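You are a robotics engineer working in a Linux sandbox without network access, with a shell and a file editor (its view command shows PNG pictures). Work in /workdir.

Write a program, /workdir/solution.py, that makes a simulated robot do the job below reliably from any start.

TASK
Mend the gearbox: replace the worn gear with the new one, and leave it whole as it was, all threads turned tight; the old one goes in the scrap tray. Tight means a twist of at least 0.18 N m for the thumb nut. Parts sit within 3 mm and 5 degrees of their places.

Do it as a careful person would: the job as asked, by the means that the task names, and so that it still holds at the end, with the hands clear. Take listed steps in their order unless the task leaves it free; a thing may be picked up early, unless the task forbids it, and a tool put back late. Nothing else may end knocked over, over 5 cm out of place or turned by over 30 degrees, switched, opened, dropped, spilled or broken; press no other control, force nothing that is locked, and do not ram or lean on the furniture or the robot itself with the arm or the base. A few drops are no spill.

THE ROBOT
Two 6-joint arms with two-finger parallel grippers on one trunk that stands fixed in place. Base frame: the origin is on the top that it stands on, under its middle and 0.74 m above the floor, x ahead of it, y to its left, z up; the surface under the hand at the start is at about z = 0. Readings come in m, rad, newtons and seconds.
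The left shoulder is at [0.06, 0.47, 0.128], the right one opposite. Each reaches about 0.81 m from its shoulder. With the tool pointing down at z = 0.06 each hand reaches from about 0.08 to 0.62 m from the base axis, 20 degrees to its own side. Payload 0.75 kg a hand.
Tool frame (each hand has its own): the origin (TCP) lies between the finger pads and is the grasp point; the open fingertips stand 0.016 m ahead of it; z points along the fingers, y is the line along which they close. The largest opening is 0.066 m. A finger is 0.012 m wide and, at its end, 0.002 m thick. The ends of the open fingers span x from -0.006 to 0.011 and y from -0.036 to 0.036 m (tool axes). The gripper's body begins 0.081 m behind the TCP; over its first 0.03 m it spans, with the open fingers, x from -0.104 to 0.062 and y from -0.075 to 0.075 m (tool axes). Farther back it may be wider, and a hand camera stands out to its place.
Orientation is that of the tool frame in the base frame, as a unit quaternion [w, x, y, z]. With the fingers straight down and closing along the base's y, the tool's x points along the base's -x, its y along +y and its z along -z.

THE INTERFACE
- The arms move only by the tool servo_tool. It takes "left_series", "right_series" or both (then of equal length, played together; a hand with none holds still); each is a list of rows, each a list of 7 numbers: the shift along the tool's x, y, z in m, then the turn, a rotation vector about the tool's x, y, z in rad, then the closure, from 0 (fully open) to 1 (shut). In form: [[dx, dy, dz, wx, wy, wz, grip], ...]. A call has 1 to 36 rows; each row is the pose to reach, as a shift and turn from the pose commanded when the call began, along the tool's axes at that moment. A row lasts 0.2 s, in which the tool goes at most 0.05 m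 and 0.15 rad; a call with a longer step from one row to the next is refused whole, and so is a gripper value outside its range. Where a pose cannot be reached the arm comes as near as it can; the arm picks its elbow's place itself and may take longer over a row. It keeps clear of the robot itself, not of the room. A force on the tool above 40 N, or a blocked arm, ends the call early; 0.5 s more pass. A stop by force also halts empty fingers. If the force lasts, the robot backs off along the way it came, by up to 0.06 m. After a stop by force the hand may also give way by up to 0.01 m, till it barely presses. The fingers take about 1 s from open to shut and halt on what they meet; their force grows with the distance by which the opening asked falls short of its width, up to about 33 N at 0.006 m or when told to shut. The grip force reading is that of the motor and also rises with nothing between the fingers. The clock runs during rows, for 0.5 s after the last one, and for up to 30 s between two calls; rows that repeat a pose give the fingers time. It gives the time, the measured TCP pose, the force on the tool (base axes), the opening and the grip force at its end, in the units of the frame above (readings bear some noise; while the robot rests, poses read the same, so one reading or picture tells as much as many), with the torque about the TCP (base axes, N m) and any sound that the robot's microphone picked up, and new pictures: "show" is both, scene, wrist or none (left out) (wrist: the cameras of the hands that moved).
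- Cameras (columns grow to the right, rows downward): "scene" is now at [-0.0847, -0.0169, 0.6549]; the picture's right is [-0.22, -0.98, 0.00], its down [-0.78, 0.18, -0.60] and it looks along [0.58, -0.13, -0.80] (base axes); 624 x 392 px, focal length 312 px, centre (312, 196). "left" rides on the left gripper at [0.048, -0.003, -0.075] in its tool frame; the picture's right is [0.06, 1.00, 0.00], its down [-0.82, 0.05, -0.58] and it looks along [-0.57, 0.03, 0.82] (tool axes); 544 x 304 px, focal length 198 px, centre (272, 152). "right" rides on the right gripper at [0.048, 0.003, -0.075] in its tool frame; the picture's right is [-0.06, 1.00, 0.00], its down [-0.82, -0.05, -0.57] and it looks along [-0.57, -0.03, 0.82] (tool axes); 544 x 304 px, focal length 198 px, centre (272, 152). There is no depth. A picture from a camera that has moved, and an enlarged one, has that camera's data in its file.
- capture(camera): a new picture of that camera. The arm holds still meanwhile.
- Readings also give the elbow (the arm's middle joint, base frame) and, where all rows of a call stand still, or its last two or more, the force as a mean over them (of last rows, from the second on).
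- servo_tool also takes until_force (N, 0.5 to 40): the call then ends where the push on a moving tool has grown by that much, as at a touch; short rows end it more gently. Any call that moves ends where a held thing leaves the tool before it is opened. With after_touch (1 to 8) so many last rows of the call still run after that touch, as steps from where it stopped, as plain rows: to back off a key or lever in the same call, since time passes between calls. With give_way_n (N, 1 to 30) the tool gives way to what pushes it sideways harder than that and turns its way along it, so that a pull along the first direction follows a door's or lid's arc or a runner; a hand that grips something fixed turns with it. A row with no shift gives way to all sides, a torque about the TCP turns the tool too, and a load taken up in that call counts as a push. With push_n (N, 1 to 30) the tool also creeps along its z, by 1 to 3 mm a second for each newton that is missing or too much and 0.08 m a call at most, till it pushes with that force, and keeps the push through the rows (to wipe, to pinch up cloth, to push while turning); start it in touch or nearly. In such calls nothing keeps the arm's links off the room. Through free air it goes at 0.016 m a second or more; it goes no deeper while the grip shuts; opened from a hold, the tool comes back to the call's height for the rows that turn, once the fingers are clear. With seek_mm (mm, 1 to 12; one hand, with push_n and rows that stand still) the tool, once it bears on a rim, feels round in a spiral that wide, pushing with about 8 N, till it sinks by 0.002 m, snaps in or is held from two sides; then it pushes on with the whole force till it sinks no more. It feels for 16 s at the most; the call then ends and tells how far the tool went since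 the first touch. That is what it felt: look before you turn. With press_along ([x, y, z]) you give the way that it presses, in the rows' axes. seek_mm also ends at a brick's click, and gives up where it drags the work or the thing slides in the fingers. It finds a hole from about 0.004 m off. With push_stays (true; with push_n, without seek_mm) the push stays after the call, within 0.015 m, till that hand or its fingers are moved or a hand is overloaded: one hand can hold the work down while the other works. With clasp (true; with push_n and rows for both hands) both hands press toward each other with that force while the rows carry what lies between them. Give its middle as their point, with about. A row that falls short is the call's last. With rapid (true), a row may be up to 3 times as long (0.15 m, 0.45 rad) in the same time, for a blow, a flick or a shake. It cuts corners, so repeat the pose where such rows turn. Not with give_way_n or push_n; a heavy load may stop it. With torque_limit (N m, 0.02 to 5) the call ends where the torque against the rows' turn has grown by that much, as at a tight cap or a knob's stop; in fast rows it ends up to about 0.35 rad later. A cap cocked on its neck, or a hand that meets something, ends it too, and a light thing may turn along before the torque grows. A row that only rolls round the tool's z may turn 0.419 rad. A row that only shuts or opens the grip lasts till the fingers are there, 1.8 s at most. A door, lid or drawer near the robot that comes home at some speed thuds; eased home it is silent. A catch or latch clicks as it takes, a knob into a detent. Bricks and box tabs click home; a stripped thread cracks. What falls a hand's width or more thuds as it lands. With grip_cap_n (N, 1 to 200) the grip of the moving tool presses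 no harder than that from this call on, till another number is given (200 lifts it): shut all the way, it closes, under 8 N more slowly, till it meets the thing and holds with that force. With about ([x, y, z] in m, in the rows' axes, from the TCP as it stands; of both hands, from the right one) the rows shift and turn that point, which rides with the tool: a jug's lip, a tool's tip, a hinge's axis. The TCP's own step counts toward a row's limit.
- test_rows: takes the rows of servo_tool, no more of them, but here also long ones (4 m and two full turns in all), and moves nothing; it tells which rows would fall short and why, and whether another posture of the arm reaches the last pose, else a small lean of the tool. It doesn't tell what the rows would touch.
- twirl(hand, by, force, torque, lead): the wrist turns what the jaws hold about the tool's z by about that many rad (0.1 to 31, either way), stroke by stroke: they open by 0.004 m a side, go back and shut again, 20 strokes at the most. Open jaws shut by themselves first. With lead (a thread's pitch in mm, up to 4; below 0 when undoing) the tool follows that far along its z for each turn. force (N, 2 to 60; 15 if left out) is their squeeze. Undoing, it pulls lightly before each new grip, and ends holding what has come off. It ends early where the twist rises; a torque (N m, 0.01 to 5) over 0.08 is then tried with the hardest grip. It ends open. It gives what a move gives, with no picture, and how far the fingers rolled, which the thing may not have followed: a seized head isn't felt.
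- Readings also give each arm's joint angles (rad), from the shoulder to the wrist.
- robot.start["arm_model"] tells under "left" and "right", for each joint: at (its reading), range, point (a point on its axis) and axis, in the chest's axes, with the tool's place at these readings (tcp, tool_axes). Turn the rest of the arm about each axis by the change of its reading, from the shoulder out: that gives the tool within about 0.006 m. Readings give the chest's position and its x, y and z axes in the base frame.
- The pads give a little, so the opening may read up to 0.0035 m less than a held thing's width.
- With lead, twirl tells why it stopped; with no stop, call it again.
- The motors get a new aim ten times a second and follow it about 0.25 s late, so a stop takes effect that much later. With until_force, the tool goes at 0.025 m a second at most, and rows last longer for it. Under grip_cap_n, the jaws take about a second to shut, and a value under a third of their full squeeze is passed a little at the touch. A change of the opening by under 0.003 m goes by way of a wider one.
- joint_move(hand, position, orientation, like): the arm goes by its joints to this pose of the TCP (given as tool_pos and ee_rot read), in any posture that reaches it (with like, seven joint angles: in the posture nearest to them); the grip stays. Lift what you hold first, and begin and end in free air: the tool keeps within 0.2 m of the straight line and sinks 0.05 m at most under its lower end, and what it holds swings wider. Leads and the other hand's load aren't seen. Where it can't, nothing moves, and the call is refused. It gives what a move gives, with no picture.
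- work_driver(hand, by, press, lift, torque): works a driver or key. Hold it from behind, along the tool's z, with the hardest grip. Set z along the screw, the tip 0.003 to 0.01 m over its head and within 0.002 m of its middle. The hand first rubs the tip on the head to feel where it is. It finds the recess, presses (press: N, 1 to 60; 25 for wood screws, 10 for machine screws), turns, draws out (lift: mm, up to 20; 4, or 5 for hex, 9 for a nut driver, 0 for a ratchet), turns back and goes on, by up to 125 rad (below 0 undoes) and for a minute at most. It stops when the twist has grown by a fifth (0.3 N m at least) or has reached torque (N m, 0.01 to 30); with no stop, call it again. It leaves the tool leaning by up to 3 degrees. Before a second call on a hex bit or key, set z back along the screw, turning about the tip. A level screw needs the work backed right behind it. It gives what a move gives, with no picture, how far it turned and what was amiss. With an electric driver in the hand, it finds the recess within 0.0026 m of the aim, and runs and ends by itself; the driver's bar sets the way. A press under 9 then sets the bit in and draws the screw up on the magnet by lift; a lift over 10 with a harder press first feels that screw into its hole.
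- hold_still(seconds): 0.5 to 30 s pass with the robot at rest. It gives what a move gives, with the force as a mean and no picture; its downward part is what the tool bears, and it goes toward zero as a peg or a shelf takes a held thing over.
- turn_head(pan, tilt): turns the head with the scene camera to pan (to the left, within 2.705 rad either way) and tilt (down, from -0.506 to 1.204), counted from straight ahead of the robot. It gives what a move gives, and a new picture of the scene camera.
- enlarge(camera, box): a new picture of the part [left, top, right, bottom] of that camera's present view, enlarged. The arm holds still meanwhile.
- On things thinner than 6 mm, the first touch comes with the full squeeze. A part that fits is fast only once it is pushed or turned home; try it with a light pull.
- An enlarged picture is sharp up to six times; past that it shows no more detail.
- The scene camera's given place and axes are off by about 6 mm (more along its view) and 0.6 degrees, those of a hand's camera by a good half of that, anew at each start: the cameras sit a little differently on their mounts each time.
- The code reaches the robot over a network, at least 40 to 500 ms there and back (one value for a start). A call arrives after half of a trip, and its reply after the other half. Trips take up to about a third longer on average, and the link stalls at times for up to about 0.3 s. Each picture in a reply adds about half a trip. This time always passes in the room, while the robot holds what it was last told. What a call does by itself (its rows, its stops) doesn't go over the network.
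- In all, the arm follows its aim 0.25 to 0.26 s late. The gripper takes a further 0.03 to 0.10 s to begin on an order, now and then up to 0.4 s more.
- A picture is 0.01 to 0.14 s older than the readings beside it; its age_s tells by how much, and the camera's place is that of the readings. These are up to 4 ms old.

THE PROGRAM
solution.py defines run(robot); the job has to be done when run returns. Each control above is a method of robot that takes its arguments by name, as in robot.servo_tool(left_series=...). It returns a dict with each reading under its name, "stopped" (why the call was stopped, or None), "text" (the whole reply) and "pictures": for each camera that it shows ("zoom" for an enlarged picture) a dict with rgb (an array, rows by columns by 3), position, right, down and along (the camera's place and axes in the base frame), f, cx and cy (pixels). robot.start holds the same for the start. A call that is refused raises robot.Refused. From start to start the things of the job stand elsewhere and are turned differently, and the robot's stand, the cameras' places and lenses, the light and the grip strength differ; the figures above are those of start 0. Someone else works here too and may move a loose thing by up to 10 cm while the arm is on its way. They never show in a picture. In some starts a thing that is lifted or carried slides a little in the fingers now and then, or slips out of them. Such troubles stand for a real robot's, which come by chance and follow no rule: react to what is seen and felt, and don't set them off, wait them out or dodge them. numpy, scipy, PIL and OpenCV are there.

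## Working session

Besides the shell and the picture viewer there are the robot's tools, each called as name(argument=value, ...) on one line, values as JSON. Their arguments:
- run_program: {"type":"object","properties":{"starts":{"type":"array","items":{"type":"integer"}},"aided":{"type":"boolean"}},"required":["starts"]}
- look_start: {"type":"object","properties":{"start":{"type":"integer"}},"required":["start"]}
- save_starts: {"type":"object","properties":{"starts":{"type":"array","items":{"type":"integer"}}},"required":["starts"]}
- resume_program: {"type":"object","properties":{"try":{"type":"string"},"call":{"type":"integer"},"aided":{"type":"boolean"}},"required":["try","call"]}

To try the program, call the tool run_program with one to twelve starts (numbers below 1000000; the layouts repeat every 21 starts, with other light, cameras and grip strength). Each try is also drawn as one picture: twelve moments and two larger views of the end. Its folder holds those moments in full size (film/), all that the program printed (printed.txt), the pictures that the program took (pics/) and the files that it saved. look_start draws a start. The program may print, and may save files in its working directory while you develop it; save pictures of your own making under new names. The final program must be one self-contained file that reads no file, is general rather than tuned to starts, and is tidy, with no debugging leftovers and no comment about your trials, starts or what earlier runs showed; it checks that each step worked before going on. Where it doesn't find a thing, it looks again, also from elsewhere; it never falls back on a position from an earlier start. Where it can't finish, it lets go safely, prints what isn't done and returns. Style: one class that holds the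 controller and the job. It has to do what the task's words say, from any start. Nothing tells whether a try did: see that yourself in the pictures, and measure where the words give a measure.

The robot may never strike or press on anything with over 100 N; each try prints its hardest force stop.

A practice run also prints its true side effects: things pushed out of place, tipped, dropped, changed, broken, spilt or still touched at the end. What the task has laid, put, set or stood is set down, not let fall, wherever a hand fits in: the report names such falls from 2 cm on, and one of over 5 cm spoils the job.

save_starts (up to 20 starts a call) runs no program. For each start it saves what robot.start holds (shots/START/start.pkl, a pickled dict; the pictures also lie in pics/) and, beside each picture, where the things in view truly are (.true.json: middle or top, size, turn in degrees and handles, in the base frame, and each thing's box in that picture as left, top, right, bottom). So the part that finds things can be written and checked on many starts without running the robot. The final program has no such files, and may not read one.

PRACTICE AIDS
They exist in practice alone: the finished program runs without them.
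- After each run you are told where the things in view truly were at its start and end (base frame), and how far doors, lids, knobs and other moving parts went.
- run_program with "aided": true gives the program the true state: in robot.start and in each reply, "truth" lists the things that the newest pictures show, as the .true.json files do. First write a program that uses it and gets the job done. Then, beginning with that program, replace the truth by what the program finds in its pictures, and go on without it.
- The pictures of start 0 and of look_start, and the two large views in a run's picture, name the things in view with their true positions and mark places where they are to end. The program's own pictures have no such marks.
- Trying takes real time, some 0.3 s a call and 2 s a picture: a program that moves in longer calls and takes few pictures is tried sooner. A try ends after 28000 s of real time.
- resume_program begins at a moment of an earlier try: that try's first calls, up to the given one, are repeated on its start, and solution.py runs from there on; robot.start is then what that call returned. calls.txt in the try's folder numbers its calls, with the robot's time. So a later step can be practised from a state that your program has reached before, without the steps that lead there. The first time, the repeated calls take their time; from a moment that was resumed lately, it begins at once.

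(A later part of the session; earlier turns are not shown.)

```bash
cd /workdir; cat src/b_arm.py
```

```text
    # ---------------------------------------------------------------- arm model

    def describe_arm(self, hand):
        start = self.robot.start
        model = start["arm_model"][hand]
        at, limits, points, axes = (np.array(model[key])[self.JOINTS] for key in ("at", "range", "point", "axis"))
        tool = frame(np.add(model["tcp"], start["chest position"]),
                     Rotation.from_matrix(np.transpose(model["tool_axes"])).as_rotvec())
        return dict(at=at, limits=limits.T, points=points + start["chest position"], tool=tool,
                    axes=axes / norm(axes, axis=1)[:, None], closure=0.0, lag=np.zeros(6),
                    error=np.zeros(9), doubt=np.diag([0.04] * 6 + [0.004] * 3) ** 2)

    def forward(self, hand, q):
        """The tool's pose, its Jacobian and the joints' places for these joint angles."""
        arm = self.arms[hand]
        turns = Rotation.from_rotvec(arm["axes"] * (q - arm["at"])[:, None]).as_matrix()
        link, points, axes = np.eye(4), [], []
        for point, axis, turn in zip(arm["points"], arm["axes"], turns):
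            points.append(link[:3, :3] @ point + link[:3, 3])
            axes.append(link[:3, :3] @ axis)
            link[:3, :3] = link[:3, :3] @ turn
            link[:3, 3] = points[-1] - link[:3, :3] @ point
        pose, points, axes = link @ arm["tool"], np.array(points), np.array(axes).T
        levers = (pose[:3, 3] - points).T
        return pose, np.vstack([axes[[1, 2, 0]] * levers[[2, 0, 1]] - axes[[2, 0, 1]] * levers[[1, 2, 0]], axes]), points

    def inverse(self, hand, goal, q):
        low, high = self.arms[hand]["limits"] + [[0, 0, 0.25, 0, 0, -9], [0, 0, 0, 0, 0, 9]]
        for _ in range(30):
            pose, jacobian, _ = self.forward(hand, q)
            miss = offset(goal, pose)
            if np.abs(miss).max() < 1e-5:
                break
            step = np.linalg.solve(jacobian.T @ jacobian + 1e-5 * np.eye(6), jacobian.T @ miss)
            q = np.clip(q + step * min(1, 0.4 / np.abs(step).max()), low, high)
        return q

    def tool(self, hand, q=None):
        """Where the tool truly is at these joint readings, as far as the cameras have told."""
        error = self.arms[hand]["error"]
        return shifted(self.forward(hand, (self.q[hand] if q is None else q) + error[:6])[0], error[6:])

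    def joints_for(self, hand, goal, near=None):
        """The joint readings that put the tool at goal, or as near as it comes."""
        arm = self.arms[hand]
        seed = arm["at"] if near is None else near
        q = self.inverse(hand, shifted(goal, -arm["error"][6:]), seed + arm["error"][:6]) - arm["error"][:6]
        if near is None:
            q[5] = wrap(q[5])
        return np.clip(q, *arm["limits"])

    def reaches(self, hand, goal):
        if norm(apply(goal, (0, 0, -0.2)) - self.arms[hand]["error"][6:] - self.shoulder(hand)) > 0.607:
            return False
        return np.abs(offset(goal, self.tool(hand, self.joints_for(hand, goal)))).max() < 0.001

    def learn_error(self, hand, rows, miss, noise, point):
        """Kalman update of the joints' offsets from some rows of the offset of a point fixed to the tool."""
        arm = self.arms[hand]
        pose, jacobian, _ = self.forward(hand, self.q[hand] + arm["error"][:6])
        jacobian[:3] += np.cross(jacobian[3:].T, point - pose[:3, 3]).T
        effect = np.hstack([jacobian, np.eye(6, 3)])[rows]
        gain = arm["doubt"] @ effect.T @ inv(effect @ arm["doubt"] @ effect.T + np.diag(noise) ** 2)
        arm["error"] += gain @ miss
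        arm["doubt"] -= gain @ effect @ arm["doubt"]

    def trust_reading(self, hand):
        """Whatever the tool's true lean, its place is within some millimetres of the reading."""
        place = self.tool(hand)[:3, 3]
        self.learn_error(hand, [0, 1, 2], self.forward(hand, self.q[hand])[0][:3, 3] - place, [0.006] * 3, place)

    def shoulder(self, hand):
        return self.arms[hand]["points"][1]

    def outward(self, hand, point):
        way = (point - self.shoulder(hand)) * (1, 1, 0)
        return way / norm(way)

    def facing(self, hand, point):
        """The level frame at a point whose x points at the shoulder, as the unrolled tool's x does."""
        way = self.outward(hand, point)
        return frame(point, np.arctan2(-way[1], -way[0]) * UP)

    def leaned(self, hand, pose, angle):
        """The tool's pose with the fingers leaned away from the shoulder, about their pads."""
        turn = angle * np.cross(self.outward(hand, pose[:3, 3]), UP)
        return moved(pose @ self.PADS, np.r_[0, 0, 0, turn]) @ inv(self.PADS)

    def clearance(self, hand, q, skip=(), tips=True):
        """How far the arm stays from the table and the known things on it; with tips, also the fingertips and their load."""
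        pose, (_, shoulder, elbow, _, wrist, _) = self.tool(hand, q), self.forward(hand, q)[2]
        bend = moved(frame(), np.r_[0, 0, 0, -0.197 * np.cross(UP, self.outward(hand, wrist))])
        corner = shoulder + 0.98 * apply(bend, elbow - shoulder)
        links = [(shoulder, corner, 0.022), (corner, elbow, 0.035), (elbow, wrist, 0.03),
                 (wrist, apply(pose, (0, 0, -0.11)), 0.035)]
        side = max(self.gap(hand), 0.03) / 2
        body = [(-0.094, 0, -0.095), (-0.094, 0, -0.125), (-0.055, 0, -0.095), (0.052, 0, -0.085)]
        body += [(x, y, -0.095) for x in (-0.02, 0.02) for y in (-0.065, -0.03, 0.03, 0.065)]
        body += [(0.003, s * (side + y), z) for s in (-1, 1) for y, z in ((0.012, -0.05), (0.002, -0.02))]
        body += [(0.003, s * (side - 0.006), 0.004) for s in (-1, 1) if tips]
        balls = [np.c_[np.linspace(a, b, 10), np.full(10, radius)] for a, b, radius in links]
        balls.append(np.c_[apply(pose, body), np.full(len(body), 0.012)])
        if tips and hand in self.held:
            name, grasp = self.held[hand]
            corners = np.vstack(PARTS[name]["solids"])
            corners = apply(pose @ grasp, np.vstack([corners * (x, 1, 1) for x in (0, 0.5, 1)]))
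            balls.append(np.c_[corners, np.zeros(len(corners))])
        balls = np.vstack(balls)
        room = np.minimum(self.distances(balls[:, :3], self.place.keys() - set(skip)), balls[:, 2] + 0.02)
        return (room - balls[:, 3]).min()

    def distances(self, points, names):
        room = np.ones(len(points))
        for name in names:
            local = apply(inv(self.place[name]), points)
            for planes in self.hulls[name]:
                room = np.minimum(room, (local @ planes[:, :3].T + planes[:, 3]).max(1))
        return room

    # ---------------------------------------------------------------- motion

    def note(self, reply):
        self.reading = reply
        for hand in self.HANDS:
            w, x, y, z = reply[hand + "_ee_rot"]
            pose = frame(reply[hand + "_tool_pos"], Rotation.from_quat([x, y, z, w]).as_rotvec())
            self.q[hand] = self.inverse(hand, pose, np.array(reply[hand + "_joint angles"])[self.JOINTS])

    def gap(self, hand):
        return self.reading[hand + "_finger_gap"]

    def play(self, hand, path, touch=False, **options):
        """Runs through joint readings, aiming ahead of each joint by as much as its friction holds it back.

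        With touch, the tool may be held short by something, and is then known to press on it."""
        arm, lag = self.arms[hand], np.zeros(6)
        path = list(path)
        while path:
            start = self.q[hand]
            last, aim, rows = start, start + arm["lag"], []
            origin, reached = inv(self.forward(hand, aim)[0]), np.zeros(6)
            while path and len(rows) < 30:
                going = np.abs(path[0] - last) > 0.15 * self.PLAY + 2e-4
                lag = np.where(going, np.sign(path[0] - last) * self.PLAY, lag)
                last = np.where(going, path.pop(0), last)
                step = offset(origin @ self.forward(hand, last + lag)[0], np.eye(4))
                if norm(step[3:]) > 2.6 and rows:
                    path.insert(0, last)
                    break
                count = int(max(norm((step - reached)[:3]) / 0.048, norm((step - reached)[3:]) / 0.145)) + 1
                rows += [[*row, arm["closure"]] for row in np.linspace(reached, step, count + 1)[1:].tolist()]
                aim, reached = last + lag, step
            self.note(self.robot.servo_tool(**{hand + "_series": rows}, **options))
            arm["lag"] = aim - self.q[hand]
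            if self.reading["stopped"]:
                arm["lag"] = np.zeros(6)
                return False
            if not touch:
                went = np.abs(self.q[hand] - start) > 0.003
                arm["lag"] = np.where(went, lag, np.clip(arm["lag"], -self.PLAY, self.PLAY))
        return True

    def line(self, hand, q, goal, step):
        """Joint readings along a straight line from q to goal, easing in and out."""
        start = self.tool(hand, q)
        way = offset(goal, start)
        count = int(1.5 * max(norm(way[:3]) / step, norm(way[3:]) / 0.11)) + 1
        path = [q]
        for share in np.linspace(0, 1, count + 1)[1:]:
            path.append(self.joints_for(hand, moved(start, way * share ** 2 * (3 - 2 * share)), path[-1]))
        return path[1:]

    def swing(self, hand, start, end):
        """Joint readings along an even change of all joints, easing in and out."""
        poses = [self.tool(hand, q) for q in np.linspace(start, end, 13)]
        steps = np.array([offset(b, a) for a, b in zip(poses, poses[1:])])
        count = int(18 * max(norm(steps[:, :3], axis=1).max() / 0.035, norm(steps[:, 3:], axis=1).max() / 0.125)) + 1
        return [start + (end - start) * share ** 2 * (3 - 2 * share) for share in np.linspace(0, 1, count + 1)[1:]]

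    def slide(self, hand, goal, step=0.02, **options):
        return self.play(hand, self.line(hand, self.q[hand], goal, step), **options)

    def rise(self, hand, height, step=0.02, **options):
        return self.slide(hand, shifted(self.tool(hand), height * UP), step, **options)

    def lifted(self, hand, q, height):
        """The joint readings with the tool raised to a height, and leaned as far as its reach demands."""
        pose = self.tool(hand, q)
        if height <= pose[2, 3]:
            return q
        for lean in np.arange(0, 1.3, 0.1):
            goal = self.leaned(hand, shifted(pose, (height - pose[2, 3]) * UP), lean)
            if self.reaches(hand, goal):
                break
        return self.joints_for(hand, goal, q)

    def route(self, hand, start, end):
        """The lowest way up, across and down that is clear of the things. Gives the room on it and its corners."""
        ends, routes = np.array([self.tool(hand, q)[:3, 3] for q in (start, end)]), []
        for height in np.arange(ends[:, 2].min(), 0.42, 0.015):
            a, b = self.lifted(hand, start, height), self.lifted(hand, end, height)
            way = [q for q in (*np.linspace(start, a, 5), *np.linspace(a, b, 16), *np.linspace(b, end, 5))
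                   if norm((self.tool(hand, q)[:3, 3] - ends) * (4, 4, 1), axis=1).min() > 0.03]
            routes.append((min([self.clearance(hand, q) for q in way], default=1.0), [start, a, b, end]))
            if routes[-1][0] > 0.018:
                break
        most = max(room for room, _ in routes)
        return next(route for route in routes if route[0] >= most - 0.002)

    def travel(self, hand, goal):
        room, corners = self.route(hand, self.q[hand], self.joints_for(hand, goal))
        if room < -0.008:
            raise RuntimeError(f"the {hand} arm has no free way")
        if not self.play(hand, [q for a, b in zip(corners, corners[1:]) for q in self.swing(hand, a, b)]):
            raise RuntimeError(f"the {hand} arm was stopped on its way")

    def home(self, hand):
        place = self.shoulder(hand) * (1, 0.87, 0) + (0.33, 0, 0.24 if hand == "left" else 0.34)
        return self.facing(hand, place) @ FLIP

    def retire(self, hand):
        """Takes an arm out of the way of the other one and of the scene camera."""
        if norm(offset(self.home(hand), self.tool(hand))[:3]) < 0.04:
            return
        if len(self.place) == 1:
            raised = self.lifted(hand, self.q[hand], self.home(hand)[2, 3])
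            self.play(hand, self.swing(hand, self.q[hand], raised))
        self.travel(hand, self.home(hand))

    def trim(self, hand, point, shift, turn=0.0, lifter=2, **options):
        """Shifts a point that rides with the tool a little: sideways by the wrist, which has little friction,
        and up or down by one more joint.

        A brief roll on the way makes the robot solve its own pose afresh, and so more exactly."""
        pose, jacobian, _ = self.forward(hand, self.q[hand] + self.arms[hand]["error"][:6])
        jacobian[:3] += np.cross(jacobian[3:].T, point - pose[:3, 3]).T
        aims, joints = ([0, 1, 2, 5], [lifter, 3, 4, 5]) if shift[2] else ([0, 1, 5], [3, 4, 5])
        step, rows = np.zeros(6), int(abs(shift[2]) / 0.004) + 1
        step[joints] = np.linalg.solve(jacobian[np.ix_(aims, joints)], np.r_[shift, 0, 0, turn][aims])
        path = self.q[hand] + np.outer(np.minimum(np.arange(1, rows + 2) / rows, 1), step)
        path[-2, 5] += 0.04
        return self.play(hand, path, **options)

    def settle(self, hand, goal, point=(0, 0, 0), leeway=0.002):
        """Brings the tool to goal, most exactly at a point given in the tool frame. Leeway is that of the height."""
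        for attempt in range(8):
            pose = self.tool(hand)
            miss, turn = apply(goal, point) - apply(pose, point), offset(goal, pose)[3:]
            miss[2] *= abs(miss[2]) > leeway * (0.75 if attempt < 4 else 2)
            if attempt < 2 and (norm(miss[:2]) > 0.004 or abs(miss[2]) > 0.008 or norm(turn[:2]) > 0.025):
                self.slide(hand, goal, 0.012)
            elif norm(miss[:2]) > 0.0008 or abs(miss[2]) > leeway or abs(turn[2]) > 0.02:
                gain = max(0.4, 1 - 0.0006 / (norm(miss[:2]) + 1e-9))
                self.trim(hand, apply(pose, point), miss * (gain, gain, 0.7), turn[2])
            else:
                break

    def jaws(self, hand, opening, force=None):
        """Opens the fingers to a width, or with a force shuts them on what lies between them."""
        arm = self.arms[hand]
        if np.any(np.abs(arm["lag"]) > 1.2 * self.PLAY):
            self.play(hand, [self.q[hand]])
        arm["closure"] = float(np.clip(1 - opening / self.OPENING, 0, 1))
        row = [0, 0, 0, 0, 0, 0, arm["closure"]]
        self.note(self.robot.servo_tool(**{hand + "_series": [row]}, **({"grip_cap_n": force} if force else {})))
```

```bash
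cd /workdir; cat src/c_eye.py
```

```text
    # ---------------------------------------------------------------- pictures

    @staticmethod
    def as_view(picture):
        axes = np.transpose([picture[key] for key in ("right", "down", "along")])
        rgb = picture["rgb"].astype(np.float32)
        return dict(rgb=rgb, f=picture["f"], centre=np.array([picture["cx"], picture["cy"]], float),
                    pose=frame(picture["position"], Rotation.from_matrix(axes).as_rotvec()),
                    tone=np.log(rgb.mean(2) + 12), fingers=[])

    def finger_shapes(self, hand):
        side = self.gap(hand) / 2 + 0.0004
        corners = np.array([(-0.0025, side, 0.016), (0.0075, side, 0.016), (0.0075, side + 0.002, 0.016),
                            (-0.0025, side + 0.002, 0.016), (-0.011, side, -0.045), (0.024, side + 0.016, -0.045),
                            (0.010, side, -0.045), (0.024, side + 0.03, -0.045), (-0.011, side + 0.03, -0.045)])
        return [apply(self.tool(hand), corners * (1, s, 1)) for s in (-1, 1)]

    def look(self, camera, points=None):
        """A new picture, enlarged to what surrounds the points if any are given."""
        lens = self.lenses[camera]
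        if camera in self.HANDS:
            lens["pose"] = self.tool(camera) @ self.arms[camera]["mount"]
        size = np.array(lens["tone"].shape[::-1])
        box = np.array([[0, 0], size])
        if points is not None:
            pixels = np.clip(project(lens, points), 0, size)
            half = size / 2 * np.clip((np.ptp(pixels, axis=0) / size).max(), 1 / 6, 1)
            middle = np.clip((pixels.min(0) + pixels.max(0)) / 2, half, size - half)
            box = np.array([middle - half, middle + half]).round()
        if np.ptp(box[:, 0]) > 0.9 * size[0]:
            view = self.as_view(self.robot.capture(camera=camera)["pictures"][camera])
        else:
            view = self.as_view(self.robot.enlarge(camera=camera, box=box.astype(int).ravel().tolist())["pictures"]["zoom"])
        return dict(view, pose=lens["pose"], fingers=self.finger_shapes(camera) if camera in self.HANDS else [])

    def surround(self, name, pose, margin):
        corners = apply(pose, np.vstack(SHAPES[name]["solids"]))
        return np.vstack([corners + margin * way for way in np.vstack([np.eye(3)[:2], -np.eye(3)[:2]])])

    @staticmethod
    def unhidden(view, bodies, margin=0.0015):
        """A mask of the pixels that none of these bodies covers."""
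        mask = np.ones(view["tone"].shape, np.uint8)
        mask[:2], mask[-2:], mask[:, :2], mask[:, -2:] = 0, 0, 0, 0
        for points in bodies:
            outline = cv2.convexHull(np.clip(project(view, points), -9000, 9000).astype(np.int32))
            rim = margin * view["f"] / norm(points - view["pose"][:3, 3], axis=1).max()
            cv2.fillConvexPoly(mask, outline, 0)
            cv2.polylines(mask, [outline], True, 0, int(2 * rim) + 1)
        return mask.astype(np.float32)

    @staticmethod
    def visible(edges, hulls, eye):
        """The edge samples that the thing's own solids leave in view. Only outlines keep their dark side."""
        points, seen = edges[:, :3], np.ones(len(edges), bool)
        for planes in hulls:
            height, slope = points @ planes[:, :3].T + planes[:, 3] + 0.0004, (eye - points) @ planes[:, :3].T
            crossing = -height / np.where(np.abs(slope) < 1e-9, 1e-9, slope)
            enter, leave = np.where(slope < 0, crossing, 0).max(1), np.where(slope >= 0, crossing, 1).min(1)
            seen &= np.maximum(enter, 0) >= leave
        edges = edges.copy()
        near_side = (np.cross(edges[:, 3:6], UP) * (eye - points)).sum(1) > 0
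        edges[near_side & (edges[:, 6] == DARK), 6] = ANY
        return edges[seen]

    @staticmethod
    def imaged(view, edges, pose):
        """The edge samples' pixels, their outward normals, and how far a step of the pose moves them that way."""
        points = apply(pose, edges[:, :3])
        pixels = project(view, points)
        along = project(view, points + 1e-5 * edges[:, 3:6] @ pose[:3, :3].T) - pixels
        normals = along[:, ::-1] * (-1, 1) / (norm(along, axis=1)[:, None] + 1e-12)
        push = np.stack([((project(view, points + 1e-6 * way) - pixels) * normals).sum(1) / 1e-6
                         for way in np.eye(3)], 1)
        return pixels, normals, np.hstack([push, np.cross(points - pose[:3, 3], push)])

    def search(self, view, mask, edges, pose, spread):
        """Tries many poses within spread of pose, from blurred to sharp, and gives the best matching one."""
        scale = view["f"] / norm(pose[:3, 3] - view["pose"][:3, 3])
        edges = edges[self.random.permutation(len(edges))[:160]]
        _, normals, slopes = self.imaged(view, edges, pose)
        effect = slopes.T @ slopes / len(edges)
        coarse = max(1.2, 0.05 * scale * norm(edges[:, :3].std(0)))
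        cells = np.sqrt(np.linalg.det(np.eye(6) + effect * np.outer(spread, spread) * (1.2 / coarse) ** 2))
        steps = self.random.uniform(-1, 1, (int(np.clip(10 * cells, 600, 30000)), 6)) * spread
        steps[0] = 0
        arms = edges[:, :3] @ pose[:3, :3].T
        for blur in np.geomspace(coarse, np.clip(0.0003 * scale, 0.8, coarse), 6)[[0, 0, 1, 2, 3, 4, 5]]:
            smooth = cv2.GaussianBlur(view["tone"], (0, 0), blur)
            field = np.dstack(np.gradient(smooth)[::-1]) * 2.5 * blur
            field *= (mask / (norm(field, axis=2) + 0.08))[..., None]
            score = []
            for batch in np.array_split(steps, len(steps) // 3000 + 1):
                turns = Rotation.from_rotvec(batch[:, 3:]).as_matrix().transpose(0, 2, 1)
                found = sample(field, project(view, arms @ turns + (pose[:3, 3] + batch[:, :3])[:, None]))
                across, strength = (found * normals).sum(2), np.hypot(found[..., 0], found[..., 1]) + 1e-6
                score.append(np.where(edges[:, 6] == DARK, across, 2 * across ** 2 / strength - strength).mean(1))
            best = steps[np.argsort(-np.concatenate(score))[:30]]
            jitter = np.linalg.cholesky(inv(effect * (2 / blur) ** 2 + np.diag((4 / spread) ** 2)))
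            steps = np.repeat(best, 30, 0) + self.random.normal(size=(900, 6)) @ jitter.T
            steps[::30] = best
        return moved(pose, best[0])

    @staticmethod
    def edge_offsets(view, edges, pixels, normals, reach, width):
        """For each sample, how far along its normal the nearest clear edge lies; NaN where there is none."""
        smooth = cv2.GaussianBlur(view["tone"], (0, 0), 0.7)
        across = np.arange(-reach - width, reach + width + 1)[None, :, None] * normals[:, None]
        tones = sum(sample(smooth, (pixels + side * normals[:, ::-1] * (1, -1))[:, None] + across)
                    for side in (-1.2, 0, 1.2)) / 3
        step = np.gradient(tones, axis=1)[:, width:-width]
        tones = cv2.GaussianBlur(tones, (0, 1), width * 0.35, sigmaY=1e-3)
        inner, middle, outer = tones[:, :-2 * width], tones[:, width:-width], tones[:, 2 * width:]
        groove = ((inner + outer) / 2 - middle - 0.25 * np.abs(inner - outer)) / 2
        clear = np.where(edges[:, 6:] == LINE, groove, np.where(edges[:, 6:] == DARK, step, np.abs(step)))
        a, b, c = clear[:, :-2], clear[:, 1:-1], clear[:, 2:]
        places = np.arange(1 - reach, reach)
        peaks = np.where((b >= c) & (b > a), b, 0)
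        pick = np.arange(len(edges)), np.argmax(np.minimum(peaks, 0.1) * np.exp(-(places / reach) ** 2) + 0.05 * peaks, 1)
        fine = np.clip(0.5 * (a - c)[pick] / np.minimum((a - 2 * b + c)[pick], -1e-9), -0.5, 0.5)
        return np.where(peaks[pick] > 0.012, places[pick[1]] + fine, np.nan)

    def match(self, view, edges, hulls, guess, spread, hidden=()):
        """Fits a thing's edges to a picture. Gives its pose and the share of the edges that were found there.

        Spread tells how far the guess may be off: sideways, in height, in tilt and in yaw."""
        spread = np.array(spread)[[0, 0, 1, 2, 2, 3]]
        mask = self.unhidden(view, [*view["fingers"], *hidden])

        def shown(pose):
            some = self.visible(edges, hulls, apply(inv(pose), view["pose"][:3, 3])) if hulls else edges
            return some[sample(mask, project(view, apply(pose, some[:, :3]))[None])[0] > 0.99] if len(some) else some

        some = shown(guess)
        if len(some) < 15:
            return guess, 0.0
        middle = np.r_[some[:, :3].mean(0), 0, 0, 0, 0]
        there, back = frame(middle[:3]), frame(-middle[:3])
        pose = self.search(view, mask, some - middle, guess @ there, spread)
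        scale = view["f"] / norm(pose[:3, 3] - view["pose"][:3, 3])
        for span in (0.0009, 0.0007, 0.0005, 0.0005, 0.0005):
            some, reach = shown(pose @ back) - middle, max(3, round(span * scale))
            if len(some) < 15:
                return guess, 0.0
            pixels, normals, slopes = self.imaged(view, some, pose)
            misses = self.edge_offsets(view, some, pixels, normals, reach, int(np.clip(0.0014 * scale, 2, 12)))
            found, soft, step = np.isfinite(misses), max(0.5, 0.2 * reach), np.zeros(6)
            slopes, misses, drift = slopes[found], misses[found], offset(pose, guess @ there)
            for _ in range(4):
                weighed = slopes.T * 0.3 / (soft * (1 + ((misses - slopes @ step) / soft) ** 2)) ** 2
                step = np.linalg.solve(weighed @ slopes + np.diag((2 / spread) ** 2),
                                       weighed @ misses - drift * (2 / spread) ** 2)
            pose = moved(pose, step)
        return pose @ back, np.sum(np.abs(misses - slopes @ step) < max(0.8, 0.0002 * scale)) / len(some)

    @staticmethod
    def best(match, spreads, good):
        """The best of the matches within ever wider spreads, up to the first one that is good."""
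        best = match(spreads[0])
        for spread in spreads[1:]:
            if best[1] < good:
                best = max(best, match(spread), key=lambda fit: fit[1] + 0.03 * (fit is best))
        return best

    def match_shape(self, view, name, guess, spread, hidden=()):
        edges = np.vstack(SHAPES[name]["edges"] + SHAPES[name].get("teeth", []))
        return self.match(view, edges, self.hulls[name], guess, spread, hidden)

    def calibrate(self, hand):
        """Finds where the hand's camera truly sits from where it sees the open fingertips."""
        side = self.OPENING / 2 + 0.0004
        tip = np.array([(0.0152, side + 0.0083, -0.012), (0.0075, side + 0.0016, 0.016), (0.0075, side, 0.016),
                        (-0.0025, side, 0.016), (-0.0054, side, -0.005)])
        edges = np.vstack([chain(tip[i:i + 2], 0.0012, DARK) for i in (0, 2, 3)]
                          + [chain(tip[i:i + 2][::-1] * (1, -1, 1), 0.0012, DARK) for i in (0, 2, 3)])
        pose = self.tool(hand)
        view = self.look(hand, apply(pose, [(x, y, 0.005) for x in (-0.03, 0.03) for y in (-0.052, 0.052)]))
        view["fingers"] = []
        seen, share = self.best(lambda spread: self.match(view, edges, None, pose, spread),
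                                [(reach, reach, 0.008, 0.008) for reach in (0.008, 0.011, 0.014)], 0.8)
        if share > 0.4:
            self.arms[hand]["mount"] = inv(seen) @ pose @ self.arms[hand]["mount"]
```

```bash
cd /workdir; cat src/d_survey.py; cat src/z_dev.py
```

```text
    # ---------------------------------------------------------------- looking over the table

    def solids(self, name, pose=None):
        return [apply(self.place[name] if pose is None else pose, points) for points in SHAPES[name]["solids"]]

    def covered(self, view, bodies, margin=0.0):
        """The cells of the table that these bodies hide in a picture."""
        return 1 - sample(self.unhidden(view, bodies, margin), project(view, GRID))

    def map_table(self, view):
        """Lays a picture onto the table's plane and adds the tints against the table, the roughness and the bare cells."""
        tone = sample(cv2.GaussianBlur(np.log(view["rgb"] + 12), (0, 0), 0.8), project(view, GRID))
        rough = norm(np.dstack(np.gradient(tone, axis=(0, 1))), axis=2)
        tint = tone @ np.array([[1 / 3, 1, 0], [1 / 3, -1, -1], [1 / 3, 0, 1]], np.float32)
        smooth = cv2.erode(((rough < 0.04) & (tone.min(2) > 0)).astype(np.uint8), np.ones((3, 3)))
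        count, labels, stats, _ = cv2.connectedComponentsWithStats(smooth)
        patches = [label for label in range(1, count) if stats[label, cv2.CC_STAT_AREA] > 1500]
        if not patches:
            raise RuntimeError("the table is not in view")
        tints = np.array([np.median(tint[labels == label], axis=0) for label in patches])
        main = np.argmax(stats[patches, cv2.CC_STAT_AREA] * np.exp(3 * tints[:, 0]))
        alike = np.all(np.abs(tints - tints[main]) < (0.35, 0.06, 0.08), axis=1)
        bare = np.isin(labels, np.array(patches)[alike]).astype(np.float32)
        weight = cv2.GaussianBlur(bare, (0, 0), 25)[..., None]
        table = (cv2.GaussianBlur(tint * bare[..., None], (0, 0), 25) + 1e-3 * tints[main]) / (weight + 1e-3)
        outline = cv2.convexHull(np.argwhere(bare)[:, ::-1].astype(np.int32))
        top = cv2.erode(cv2.fillConvexPoly(np.zeros_like(bare), outline, 1), np.ones((5, 5)), borderValue=0)
        return dict(view, tint=tint - table, rough=rough, bare=bare, top=top)

    def candidates(self, view, name):
        """The places on the table that look most like the thing, best first."""
        shape = SHAPES[name]
        bodies = [points for other in self.place for points in self.solids(other)]
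        bodies += [drum(0.12, 0, 0.13) + self.shoulder(hand) * (1, 1, 0) for hand in self.HANDS]
        unknown = (1 - view["bare"]) * (1 - self.covered(view, bodies + view["fingers"], 0.006))
        if shape["middle"] < 0.1:
            unknown *= view["top"]
        scatter = np.add((0.25, 0.08, 0.08), 0.35 * np.abs(shape["tint"]))
        like = np.exp(-(((view["tint"] - shape["tint"]) / scatter) ** 2).sum(2)) * unknown
        if norm(shape["tint"]) < 0.3:
            like *= np.minimum(view["rough"] / 0.15, 1)
        size = np.sqrt(np.prod(np.ptp(np.vstack(shape["solids"])[:, :2], axis=0))) / 0.002
        score, eye = cv2.GaussianBlur(like.astype(np.float32), (0, 0), size / 3), view["pose"][:3, 3]
        least = max(0.04, 0.3 * score.max())
        for _ in range(4):
            row, column = np.unravel_index(score.argmax(), score.shape)
            if score[row, column] < least:
                return
            yield (GRID[row, column] + (eye - GRID[row, column]) * shape["middle"] / eye[2]) * (1, 1, 0)
            cv2.circle(score, (int(column), int(row)), int(size), 0, -1)

    @staticmethod
    def resting_poses(name, spot, lean):
        """Poses in which the thing may rest at a spot, leaning by this much."""
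        shape = SHAPES[name]
        for way in np.arange(8 if 0 < lean < np.pi else 1) * np.pi / 4:
            for turn in np.linspace(0, shape["pitch"], int(shape["pitch"] / 0.6) + 1, endpoint=False):
                pose = frame(turn=(lean * np.cos(way), lean * np.sin(way), 0)) @ spin(turn)
                corners = apply(pose, np.vstack(shape["solids"]))
                yield shifted(pose, spot - (*apply(pose, shape["middle"] * UP)[:2], corners[:, 2].min()))

    def identify(self, camera, name, spot, table=None):
        """Fits the thing, turned any way, to a close picture of a spot. Gives its pose and how well it fits.

        With a map of the table, a pose counts the less, the more of the bare table it would hide."""
        shape = SHAPES[name]
        size = norm(np.vstack(shape["solids"])[:, :2], axis=1).max()
        view = self.look(camera, drum(1.3 * size + 0.025, 0, 2 * shape["middle"]) + spot)
        eye = view["pose"][:3, 3]
        nearer = [points for other in self.place if other != name and size < 0.1 for points in self.solids(other)
                  if norm((points.mean(0) - eye)[:2]) < norm((spot - eye)[:2]) and points[:, 2].max() > 0.035]

        def rated(guess, spread):
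            pose, share = self.match_shape(view, name, guess, spread, nearer)
            if table:
                covered = self.covered(table, self.solids(name, pose)) - self.covered(table, [])
                share -= 1.5 * (covered * table["bare"]).sum() / (covered.sum() + 1)
            return pose, share - 0.04 * (tilt(pose) > 0.12)

        fits, spread = [], np.array([0.012 + 0.3 * size, 0.005, 0.03, np.clip(shape["pitch"] / 2, 0.01, 0.3)])
        for lean in shape.get("leans", [0]):
            fits += [rated(pose, spread + (0, 0, 0.12 * (lean > 0), 0)) for pose in self.resting_poses(name, spot, lean)]
            if max(fit[1] for fit in fits) > 0.65:
                break
        for narrow, turn in ((0.6, 0), (0.6, shape["pitch"] / 2), (0.2, 0)):
            pose, _ = max(fits, key=lambda fit: fit[1])
            fits.append(rated(pose @ spin(turn), spread * (narrow, 1, 1, narrow)))
        return max(fits, key=lambda fit: fit[1])

    def find(self, name, table, camera="scene"):
        """Looks for a thing in a map of the table, and notes its place if it is there."""
        best = (None, 0.0)
        self.place.pop(name, None)
        for spot in self.candidates(table, name):
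            best = max(best, self.identify(camera, name, spot, table), key=lambda fit: fit[1])
            if best[1] > 0.55:
                break
        if best[1] > 0.4:
            self.place[name] = best[0]
        return name in self.place

    def see_table(self, pan=0.05):
        """Maps the table with the scene camera."""
        if pan == self.pan:
            return self.map_table(self.look("scene"))
        self.pan, view = pan, self.as_view(self.robot.turn_head(pan=pan, tilt=0.95)["pictures"]["scene"])
        self.lenses["scene"] = dict(view, pose=shifted(view["pose"], self.scene_shift))
        return self.map_table(self.lenses["scene"])

    def locate(self, name):
        """Searches the table for a thing: with the scene camera, turned this way and that, then with the left hand."""
        for hand in self.HANDS:
            self.retire(hand)
        if any(self.find(name, self.see_table(pan)) for pan in (0.05, -0.35, 0.4)):
            return
        for bearing, reach in ((-0.8, 0.4), (-1.25, 0.36), (-0.7, 0.46), (-1.0, 0.22)):
            spot = self.shoulder("left") * (1, 1, 0) + (reach * np.cos(bearing), reach * np.sin(bearing), 0.22)
            self.travel("left", self.facing("left", spot) @ FLIP)
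            if self.find(name, self.map_table(self.look("left")), "left"):
                return
        raise RuntimeError(f"the {name} was not found")

    def look_again(self, *names):
        """Notes the new places of those of these things that the scene camera shows to have been moved."""
        table = self.see_table()
        for name in self.place.keys() & names:
            known = self.place[name]
            if not self.find(name, table) or norm((self.place[name] - known)[:2, 3]) < 0.02:
                self.place[name] = known

    def survey(self):
        """Finds the things on the table, and the arms' cameras on their mounts."""
        for hand in self.HANDS:
            self.retire(hand)
            self.jaws(hand, self.OPENING)
            self.calibrate(hand)
        table = self.see_table()
        for name in ("leaflet", "gearbox", "tray", "block", "cup", "new gear"):
            self.find(name, table)
        for name in ("leaflet", "cup"):
            if name not in self.place:
                self.find(name, self.see_table(-0.35))
        for name in ("gearbox", "tray"):
            if name not in self.place:
                self.locate(name)
        pose = self.place.pop("gearbox")
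        self.set_housing(frame((*pose[:2, 3], 0), yaw(pose) * UP))
        self.survey_housing((0.035, 0.01, 0.08, 0.08))
        self.first_place = self.place["housing"]
        shift = (self.first_place - pose)[:3, 3] * (1, 1, 0)
        self.scene_shift += shift
        self.lenses["scene"]["pose"] = shifted(self.lenses["scene"]["pose"], shift)
        for name in self.place.keys() - self.fitted.keys() - {"housing", "trunk"}:
            self.place[name] = shifted(self.place[name], shift)
        if "new gear" not in self.place:
            self.locate("new gear")



# ======================================================================== development only
import pickle, time, os
np.set_printoptions(precision=2, suppress=True, linewidth=200)


LOG = open('log.txt', 'w', buffering=1)
def log(*a): print(*a, file=LOG)


class Spy:
    def __init__(s, robot):
        s.r, s.start, s.n, s.truth, s.Refused = robot, robot.start, 0, {}, robot.Refused
        s.see(robot.start)

    def see(s, r):
        for t in r.get('truth') or []:
            if 'centre' in t: s.truth[t['name']] = t

    def __getattr__(s, k):
        def f(**a):
            r = getattr(s.r, k)(**a); s.n += 1; s.see(r)
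            if r.get('stopped'): log(f'   #{s.n} STOP', r['stopped'][:150])
            snd = [l for l in r.get('text', '').split('\n') if 'sound' in l or 'heard' in l]
            if snd: log(f'   #{s.n}', snd)
            return r
        return f


class Dev(GearboxMender):
    def __init__(s, robot, state=None):
        s.fits = []; s.tag = ''
        if state: s.robot = Spy(robot); s.restore(state)
        else: super().__init__(Spy(robot))

    def say(s, *a): log(f'#{s.robot.n} t{s.reading["time_s"]:.0f}', *a)

    def match(s, view, edges, hulls, guess, spread, hidden=()):
        pose, share = super().match(view, edges, hulls, guess, spread, hidden)
        if s.__dict__.get('quiet'): return pose, share
        c = edges[:, :3].mean(0); d = inv(guess) @ pose
        s.say('   fit', s.tag, (apply(d, c) - c) * 1e3, np.degrees(offset(d, np.eye(4))[3:]), round(float(share), 2))
        s.fits.append(dict(n=s.robot.n, tag=s.tag, view={k: (v.astype(np.uint8) if k == 'rgb' else v) for k, v in view.items() if k != 'tone'}, edges=edges, hulls=hulls, guess=guess, spread=spread, hidden=hidden, pose=pose, share=share, fitted=dict(s.fitted)))
        s.tag = ''
        return pose, share

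    def match_shape(s, view, name, *a, **k):
        s.tag = name + (' held' if any(h[0] == name for h in s.held.values()) else ''); return super().match_shape(view, name, *a, **k)

    def match_housing(s, *a, **k):
        s.tag = 'housing'; return super().match_housing(*a, **k)

    def settle(s, hand, goal, point=(0, 0, 0), *a, **k):
        n = s.robot.n; super().settle(hand, goal, point, *a, **k); p = s.tool(hand)
        s.say('   settle', s.robot.n - n, (apply(p, point) - apply(goal, point)) * 1e3, np.degrees(offset(p, goal)[3:]))

    def roll(s, to, *a, **k):
        super().roll(to, *a, **k); r = s.reading
        if s.arms['left']['closure'] > .9: s.say('   roll', round(to, 2), round(s.q['left'][5], 3), 'gap', s.gap('left'), 'F', r['left_ft_force'], 'T', r['left_torque'], 'at', apply(inv(s.place['housing']), s.tool('left')[:3, 3]) * 1e3)

    def see_grasp(s, hand):
        super().see_grasp(hand); g = s.held[hand][1]
        s.say('   grasp', s.held[hand][0], g[:3, 3] * 1e3, 'axis', np.degrees(g[:2, 2]), 'gap', s.gap(hand))

    def report(s, name):
        d = inv(s.seat(name)) @ s.tool('left') @ s.held['left'][1]; r = s.reading
        s.say('   at', name, d[:3, 3] * 1e3, np.degrees(offset(d, np.eye(4))[3:]), 'F', r['left_ft_force'], 'T', r['left_torque'])

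    def tell(s, *names):
        for n in names:
            t = s.robot.truth.get(n)
            if t: log('      truth', n, t['centre'], t['yaw'], t['tilt'])

    def dump(s, name='fits'):
        pickle.dump(s.fits, open('fits.pkl', 'wb'))

    def keep(s, name):
        pickle.dump({k: v for k, v in s.__dict__.items() if k not in ('robot', 'fits')}, open(f'state_{name}.pkl', 'wb'))

    def restore(s, f):
        s.__dict__.update(pickle.load(open(f, 'rb'))); s.note(s.robot.start)

    def route(s, hand, a, b):
        r = super().route(hand, a, b); s.say('   route', hand, round(r[0] * 1e3), 'top', round(max(s.tool(hand, q)[2, 3] for q in r[1]) * 1e3), 'to', s.tool(hand, b)[:3, 3] * 1e3); return r

    def identify(s, camera, name, spot, table=None):
        s.quiet = True; r = super().identify(camera, name, spot, table); s.quiet = False
        s.say('   identify', camera, name, spot[:2] * 1e3, r[0][:3, 3] * 1e3, round(np.degrees(yaw(r[0]))), 'tilt', round(np.degrees(tilt(r[0]))), round(float(r[1]), 2)); return r

    def tray_pose(s, hand, *a):
        r = super().tray_pose(hand, *a); s.say('   tray_pose', hand, round(r[0] * 1e3), r[1] is not None and round(np.degrees(tilt(r[1] @ FLIP)))); return r

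    def play(s, hand, path, touch=False, **o):
        path = list(path); q0 = s.q[hand].copy(); l0 = s.arms[hand]['lag'].copy(); p0 = s.tool(hand)[:3, 3]
        r = super().play(hand, path, touch, **o)
        if s.__dict__.get('joints'):
            s.say('      want', ((path[-1] - q0) * 1e3).round(1), 'got', ((s.q[hand] - q0) * 1e3).round(1), 'lag', (s.arms[hand]['lag'] * 1e3).round(1), 'miss', (apply(inv(s.facing(hand, p0)), s.tool(hand)[:3, 3]) - apply(inv(s.facing(hand, p0)), s.tool(hand, path[-1])[:3, 3])) * 1e3)
        return r

    def lower(s, h):
        r = super().lower(h); s.report(s.held['left'][0]); return r

    def see_fitted(s, name, view):
        d = super().see_fitted(name, view); s.say('   seen', name, d[:3, 3] * 1e3, np.degrees(offset(d, np.eye(4))[3:])); return d

    def attempt(s, step, *a):
        def logged(*a):
            s.say('STEP', step.__name__, *a)
            try: return step(*a)
            except Exception as e:
                s.say('TROUBLE', repr(e)); raise
            finally:
                s.tell('drive housing', 'thumb nut', 'gear cover', 'blue double gear', 'worn gear', 'gear', 'paper cup')
        r = super().attempt(logged, *a); s.keep(step.__name__ + ''.join(a).replace(' ', '')); return r
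```

```bash
cd /workdir; sed -n 1,300p src/e_job.py
```

```text
    # ---------------------------------------------------------------- looking with a hand

    def seat(self, name, height=0.0):
        return self.place["housing"] @ frame(PARTS[name]["seat"] + height * UP, self.turned[name] * UP)

    def set_housing(self, pose):
        self.place["housing"] = pose
        for name, height in self.fitted.items():
            self.place[name] = self.seat(name, height)

    def carried(self, hand):
        return self.tool(hand) @ self.held[hand][1]

    def load(self, hand):
        """The solids of what the hand holds, in the base frame."""
        if hand not in self.held:
            return []
        return [apply(self.carried(hand), points) for points in PARTS[self.held[hand][0]]["solids"]]

    def level(self, hand, pose, noise=0.012):
        """Learns the arm's error from a thing seen at pose that stands level on the table. Gives its new pose."""
        before, turn = self.tool(hand), np.cross(pose[:3, 2], UP)
        self.learn_error(hand, [2, 3, 4], np.r_[-pose[2, 3], turn[:2]], (0.002, noise, noise), pose[:3, 3])
        self.trust_reading(hand)
        return self.tool(hand) @ inv(before) @ pose

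    def match_housing(self, view, spread, hidden=()):
        edges, solids = list(HOUSING["edges"]), []
        for name, height in self.fitted.items():
            seat = PARTS[name]["seat"] + height * UP
            edges += [rows + np.r_[seat, 0, 0, 0, 0] for rows in PARTS[name]["edges"]]
            solids += [points + seat for points in PARTS[name]["solids"]]
        hulls = self.hulls["housing"] + [faces(points) for points in solids]
        return self.match(view, np.vstack(edges), hulls, self.place["housing"], spread, hidden)

    def see_housing(self, spread=(0.004, 0.003, 0.002, 0.04)):
        view = self.look("left", apply(self.place["housing"], prism(oblong(-0.075, 0.08, 0.042), 0.012, 0.06)))
        pose, share = self.best(lambda spread: self.match_housing(view, spread, self.load("left")),
                                [np.multiply(spread, (wide, 1 + wide / 4, 1, 1)) for wide in (1, 1.1, 2.5)], 0.62)
        if share < 0.42:
            raise RuntimeError("the housing is not where it was seen")
        self.set_housing(pose)
        return view

    def survey_housing(self, spread=(0.012, 0.008, 0.07, 0.08)):
        """Looks at the whole housing from above and learns the arm's error there."""
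        self.travel("left", self.place["housing"] @ frame((0.04, 0, 0.105)) @ FLIP)
        view = self.see_housing(spread)
        pose = self.place["housing"]
        seen = self.level("left", pose)
        self.set_housing(frame(apply(seen, 0.04 * UP) - 0.04 * UP, yaw(seen) * UP))
        view["pose"] = self.place["housing"] @ inv(pose) @ view["pose"]
        return view

    def see_fitted(self, name, view):
        """Measures a part in the housing. Gives its pose relative to its seat."""
        spread = (0.002, 0.012, 0.02, 0.08 if name == "cover" else PARTS[name]["pitch"] / 2)
        pose, share = self.match_shape(view, name, self.seat(name, self.fitted[name] + 0.002), spread)
        if share < 0.35:
            self.slipped[name] = self.place.pop(name)
            del self.fitted[name]
            raise RuntimeError(f"the {name} is not in the housing")
        return inv(self.seat(name)) @ pose

    def see_part(self, hand, name, spread):
        view = self.look(hand, self.surround(name, self.place[name], 0.006 + spread[0]))
        pose, share = self.best(lambda spread: self.match_shape(view, name, self.place[name], spread),
                                [np.multiply(spread, wide) for wide in (1, 1.1, 1.6)], 0.65)
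        if share < 0.42:
            del self.place[name]
            raise RuntimeError(f"the {name} is not where it was seen")
        self.place[name] = pose

    def holds(self, hand, name):
        return abs(self.gap(hand) + 0.001 - PARTS[name]["width"]) < 0.004

    def see_grasp(self, hand):
        """Measures how the held part sits in the fingers."""
        name, guess = self.held[hand][0], self.carried(hand)
        if not self.holds(hand, name):
            raise RuntimeError(f"the {name} has left the fingers")
        view = self.look(hand, self.surround(name, guess, 0.005))
        pose, share = self.best(lambda spread: self.match_shape(view, name, guess, spread),
                                [(0.003, 0.005, 0.04, 0.14), (0.005, 0.007, 0.12, 0.14), (0.01, 0.01, 0.35, 0.14)], 0.74)
        if share < 0.4:
            raise RuntimeError(f"the {name} does not sit well in the fingers")
        self.held[hand] = name, inv(self.tool(hand)) @ pose

    # ---------------------------------------------------------------- picking and placing

    def grasp_pose(self, hand, name, pose, roll=0.0):
        """The tool's pose for gripping a part: along its axis if that is in reach, else leaned."""
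        part = PARTS[name]
        toward = self.place["housing"] if name in self.fitted else self.facing(hand, pose[:3, 3])
        turn = yaw(inv(pose) @ toward) + roll
        if name in ("cover", "thumb nut"):
            turn -= wrap(turn, part["pitch"])
        tool = pose @ spin(turn) @ frame(np.multiply(part["hold"], (-1, 0, 1))) @ FLIP
        for angle in np.arange(0, 0.8, 0.05):
            leaned = self.leaned(hand, tool, angle)
            if self.reaches(hand, shifted(leaned, 0.03 * UP + 0.003 * self.outward(hand, tool[:3, 3]))):
                return leaned
        raise RuntimeError(f"the {name} is out of reach")

    def roomiest_roll(self, hand, name):
        def room(roll):
            goal = self.grasp_pose(hand, name, self.place[name], roll)
            return min(0.015, self.clearance(hand, self.joints_for(hand, goal), [name])) - 0.002 * abs(roll)

        return 0.0 if name in self.fitted or name == "cover" else max(np.arange(-1.5, 1.6, 0.5), key=room)

    def seek(self, name):
        """Finds a part that has slipped from the fingers or was moved: back on its shaft, or elsewhere."""
        last = self.slipped.get(name)
        if last is not None and norm((last - self.seat(name))[:2, 3]) < 0.02:
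            spread = (0.002, 0.012, 0.03, min(0.1, PARTS[name]["pitch"] / 2) + 0.05)
            pose, share = self.match_shape(self.survey_housing(), name, self.seat(name, 0.008), spread)
            if share > 0.5:
                self.fitted[name] = max(0.0, (inv(self.seat(name)) @ pose)[2, 3])
                self.set_housing(self.place["housing"])
        if name not in self.place:
            self.locate(name)
        self.slipped.pop(name, None)

    def pick(self, hand, name):
        """Grips a part that lies on the table or sits in the housing, and lifts it free."""
        if hand in self.held:
            return
        if name not in self.place:
            self.seek(name)
        part, fitted = PARTS[name], name in self.fitted
        self.jaws(hand, part["width"] + 0.024)
        if fitted:
            pose = self.see_fitted(name, self.survey_housing())
            self.turned[name] += 0 if name == "cover" else yaw(pose)
            self.turned["new gear"] = self.turned["worn gear"]
            self.set_housing(self.place["housing"])
        else:
            above = self.grasp_pose(hand, name, self.place[name], self.roomiest_roll(hand, name))
            self.travel(hand, above @ frame((0.035 if name == "cover" else 0.01, 0, -0.05)))
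            self.see_part(hand, name, (0.018, 0.01, 0.1, 0.14))
        roll = self.roomiest_roll(hand, name)
        self.travel(hand, self.grasp_pose(hand, name, self.place[name], roll) @ frame((0, 0, -0.02)))
        for spread in ((0.004, 0.003, 0.03, 0.06), (0.002, 0.002, 0.02, 0.04)):
            if fitted:
                self.see_housing()
            else:
                self.see_part(hand, name, spread)
            self.settle(hand, self.grasp_pose(hand, name, self.place[name], roll))
        self.jaws(hand, 0, force=28)
        if not self.holds(hand, name):
            raise RuntimeError(f"the fingers missed the {name}")
        grasp = inv(self.tool(hand)) @ self.place.pop(name)
        self.held[hand] = name, shifted(grasp, (0, -apply(grasp, part["hold"][2] * UP)[1], 0))
        clear = 0.072 - part["seat"][2] if name == "cover" else part["entry"]
        self.rise(hand, clear + 0.012 - self.fitted.pop(name) if fitted else 0.03, 0.008)
        self.see_grasp(hand)

    def touch_down(self, hand, goal):
        """Lowers what the hand holds to goal and on until it rests on something."""
        for depth in np.arange(0.006, 0.035, 0.005):
            self.slide(hand, shifted(goal, -depth * UP), 0.006, touch=True)
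            if self.tool(hand)[2, 3] - (goal[2, 3] - depth) > 0.005:
                return
        raise RuntimeError("no support was felt")

    def release(self, hand, lift=0.03):
        name = self.held[hand][0]
        self.place[name] = self.carried(hand)
        del self.held[hand]
        self.jaws(hand, PARTS[name]["width"] + 0.016)
        self.rise(hand, lift, 0.012)

    def standing(self, hand, spot):
        """The tool's pose that stands the held part upright on the table."""
        grasp = self.held[hand][1]
        return self.facing(hand, spot) @ spin(-yaw(inv(grasp))) @ inv(grasp)

    def free_spots(self, name):
        """The spots in the left hand's reach at which the table is bare for a part, nearest to the housing first."""
        room = cv2.distanceTransform(self.see_table()["bare"].astype(np.uint8), cv2.DIST_L2, 5) * 0.002
        spots = GRID[::7, ::7][room[::7, ::7] > 0.036]
        reach = norm((spots - self.shoulder("left"))[:, :2], axis=1)
        spots = spots[(reach > 0.24) & (reach < 0.56)]
        for spot in sorted(spots, key=lambda spot: norm(spot - self.place["housing"][:3, 3])):
            corners = apply(self.facing("left", spot), np.vstack(PARTS[name]["solids"]))
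            cells = np.clip((GRID[0, 0] - corners)[:, :2] / 0.002, 0, np.array(room.shape) - 1).astype(int)
            if room[cells[:, 0], cells[:, 1]].min() > 0.012:
                yield spot

    def right_hand_room(self, spot):
        """How well the right hand gets at a gear that stands at a spot."""
        try:
            goal = self.grasp_pose("right", "worn gear", frame(spot))
        except RuntimeError:
            return -1.0
        room = min(self.clearance("right", self.joints_for("right", goal @ frame(back)), ["worn gear"], False)
                   for back in ((0, 0, 0), (0.01, 0, -0.05)))
        return min(room, 0.035) - 0.02 * tilt(goal @ FLIP)

    def park(self, relay=False):
        """Stands the part in the left hand on the table; for a relay, where the right hand takes it best."""
        name, options = self.held["left"][0], []
        for spot in self.free_spots(name):
            goal = self.standing("left", spot)
            if self.reaches("left", shifted(goal, 0.05 * UP)):
                room = min(self.clearance("left", self.joints_for("left", goal)), 0.019)
                if room > 0:
                    options.append((min(room + 0.015, self.right_hand_room(spot)) if relay else room, spot))
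                if room > 0.018 and not relay:
                    break
        if not options:
            raise RuntimeError(f"there is no room on the table for the {name}")
        _, spot = max(options, key=lambda option: option[0])
        self.travel("left", shifted(self.standing("left", spot), 0.015 * UP))
        self.see_grasp("left")
        self.touch_down("left", self.standing("left", spot))
        self.release("left")
        self.place[name] = frame((*self.place[name][:2, 3], 0), yaw(self.place[name]) * UP)

    def tray_pose(self, hand, grasp=FLIP @ frame(np.multiply(GEAR["hold"], (1, 0, -1)))):
        """The tool's pose that lays a gear into the tray with most room round the arm, and that room."""
        tray, options = self.place["tray"][:3, 3], [(-1.0, None)]
        corners = apply(grasp, np.vstack(GEAR["solids"]))
        for lean in np.arange(0, 1.0, 0.08):
            for back in (0, 0.012):
                pose = self.leaned(hand, self.facing(hand, tray) @ FLIP, lean)
                middle = tray - back * self.outward(hand, tray) - apply(pose @ grasp, 0.005 * UP)
                pose = shifted(pose, (*middle[:2], 0.004 - apply(pose, corners)[:, 2].min()))
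                if self.reaches(hand, shifted(pose, 0.04 * UP)) and tilt(pose @ grasp) < 0.75:
                    room = min(self.clearance(hand, self.joints_for(hand, shifted(pose, height * UP)), ["tray"], False)
                               for height in (0, 0.04))
                    options.append((min(room, 0.03) - 0.01 * tilt(pose @ grasp) - 0.2 * back, pose))
        return max(options, key=lambda option: option[0])

    def lay_in_tray(self, hand):
        for seen in (False, True):
            room, goal = self.tray_pose(hand, self.held[hand][1])
            if room < -0.012:
                raise RuntimeError("the tray is out of reach")
            self.travel(hand, shifted(goal, 0.04 * UP))
            self.see_grasp(hand)
            if not seen:
                self.see_tray(hand)
        self.touch_down(hand, goal)
        self.release(hand, 0.04)

    def see_tray(self, hand):
        view, guess = self.look(hand), self.place.pop("tray")
        pose, share = self.best(lambda spread: self.match_shape(view, "tray", guess, spread, self.load(hand)),
                                [np.multiply((0.025, 0.012, 0.1, 0.1), wide) for wide in (0.6, 1, 1.4)], 0.6)
        if share < 0.35:
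            raise RuntimeError("the tray is not where it was seen")
        self.place["tray"] = frame((*pose[:2, 3], 0), yaw(pose) * UP)

    # ---------------------------------------------------------------- moving the housing

    def in_reach(self, housing):
        return self.reaches("left", shifted(housing @ frame(0.132 * UP) @ FLIP, 0.003 * self.outward("left", housing[:3, 3])))

    def working_place(self):
        """The nearest free place of the housing at which the left hand can work on it from straight above."""
        housing, options = self.place["housing"], []
        outline = loop(oblong(-0.155, 0.072, 0.036), 0.01, 0.008)[:, :3]
        others = [name for name in self.place if name not in ("housing", *self.fitted)]
        for way in np.arange(0, 2 * np.pi, 0.15):
            for length in np.arange(0.012, 0.08, 0.004):
                pose = shifted(housing, length * np.array([np.cos(way), np.sin(way), 0]))
                if (pose - housing)[:3, 3] @ self.outward("left", pose[:3, 3]) < 0 and self.in_reach(
                        shifted(pose, 0.006 * self.outward("left", pose[:3, 3]))):
                    options.append((min(self.distances(apply(pose, outline), others).min(), 0.018) - 0.2 * length, pose))
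                    break
        if not options:
            raise RuntimeError("the gearbox is out of reach")
        return max(options, key=lambda option: option[0])[1]

    def move_housing(self, goal):
        """Grips the closed gearbox by the near end of its cover and slides it over the table."""
        grip = frame((0.045, 0, 0.056)) @ FLIP
        self.jaws("left", self.OPENING)
        self.survey_housing()
        self.travel("left", shifted(self.place["housing"] @ grip, 0.03 * UP))
        for _ in range(2):
            self.see_housing()
            self.settle("left", self.place["housing"] @ grip)
        self.jaws("left", 0, force=20)
        if not self.holds("left", "cover"):
            raise RuntimeError("the fingers missed the gearbox")
        grip = inv(self.place["housing"]) @ self.tool("left")
        for _ in range(2):
            miss = offset(goal @ grip, self.tool("left")) * (1, 1, 0, 0, 0, 1)
            self.slide("left", moved(self.tool("left"), miss), 0.006, touch=True)
        self.set_housing(self.tool("left") @ inv(grip))
        self.jaws("left", self.OPENING)
        self.rise("left", 0.035, 0.012)
        self.survey_housing()

    # ---------------------------------------------------------------- the thread

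    def roll(self, to, step=0.41, sink=0.0, **options):
```

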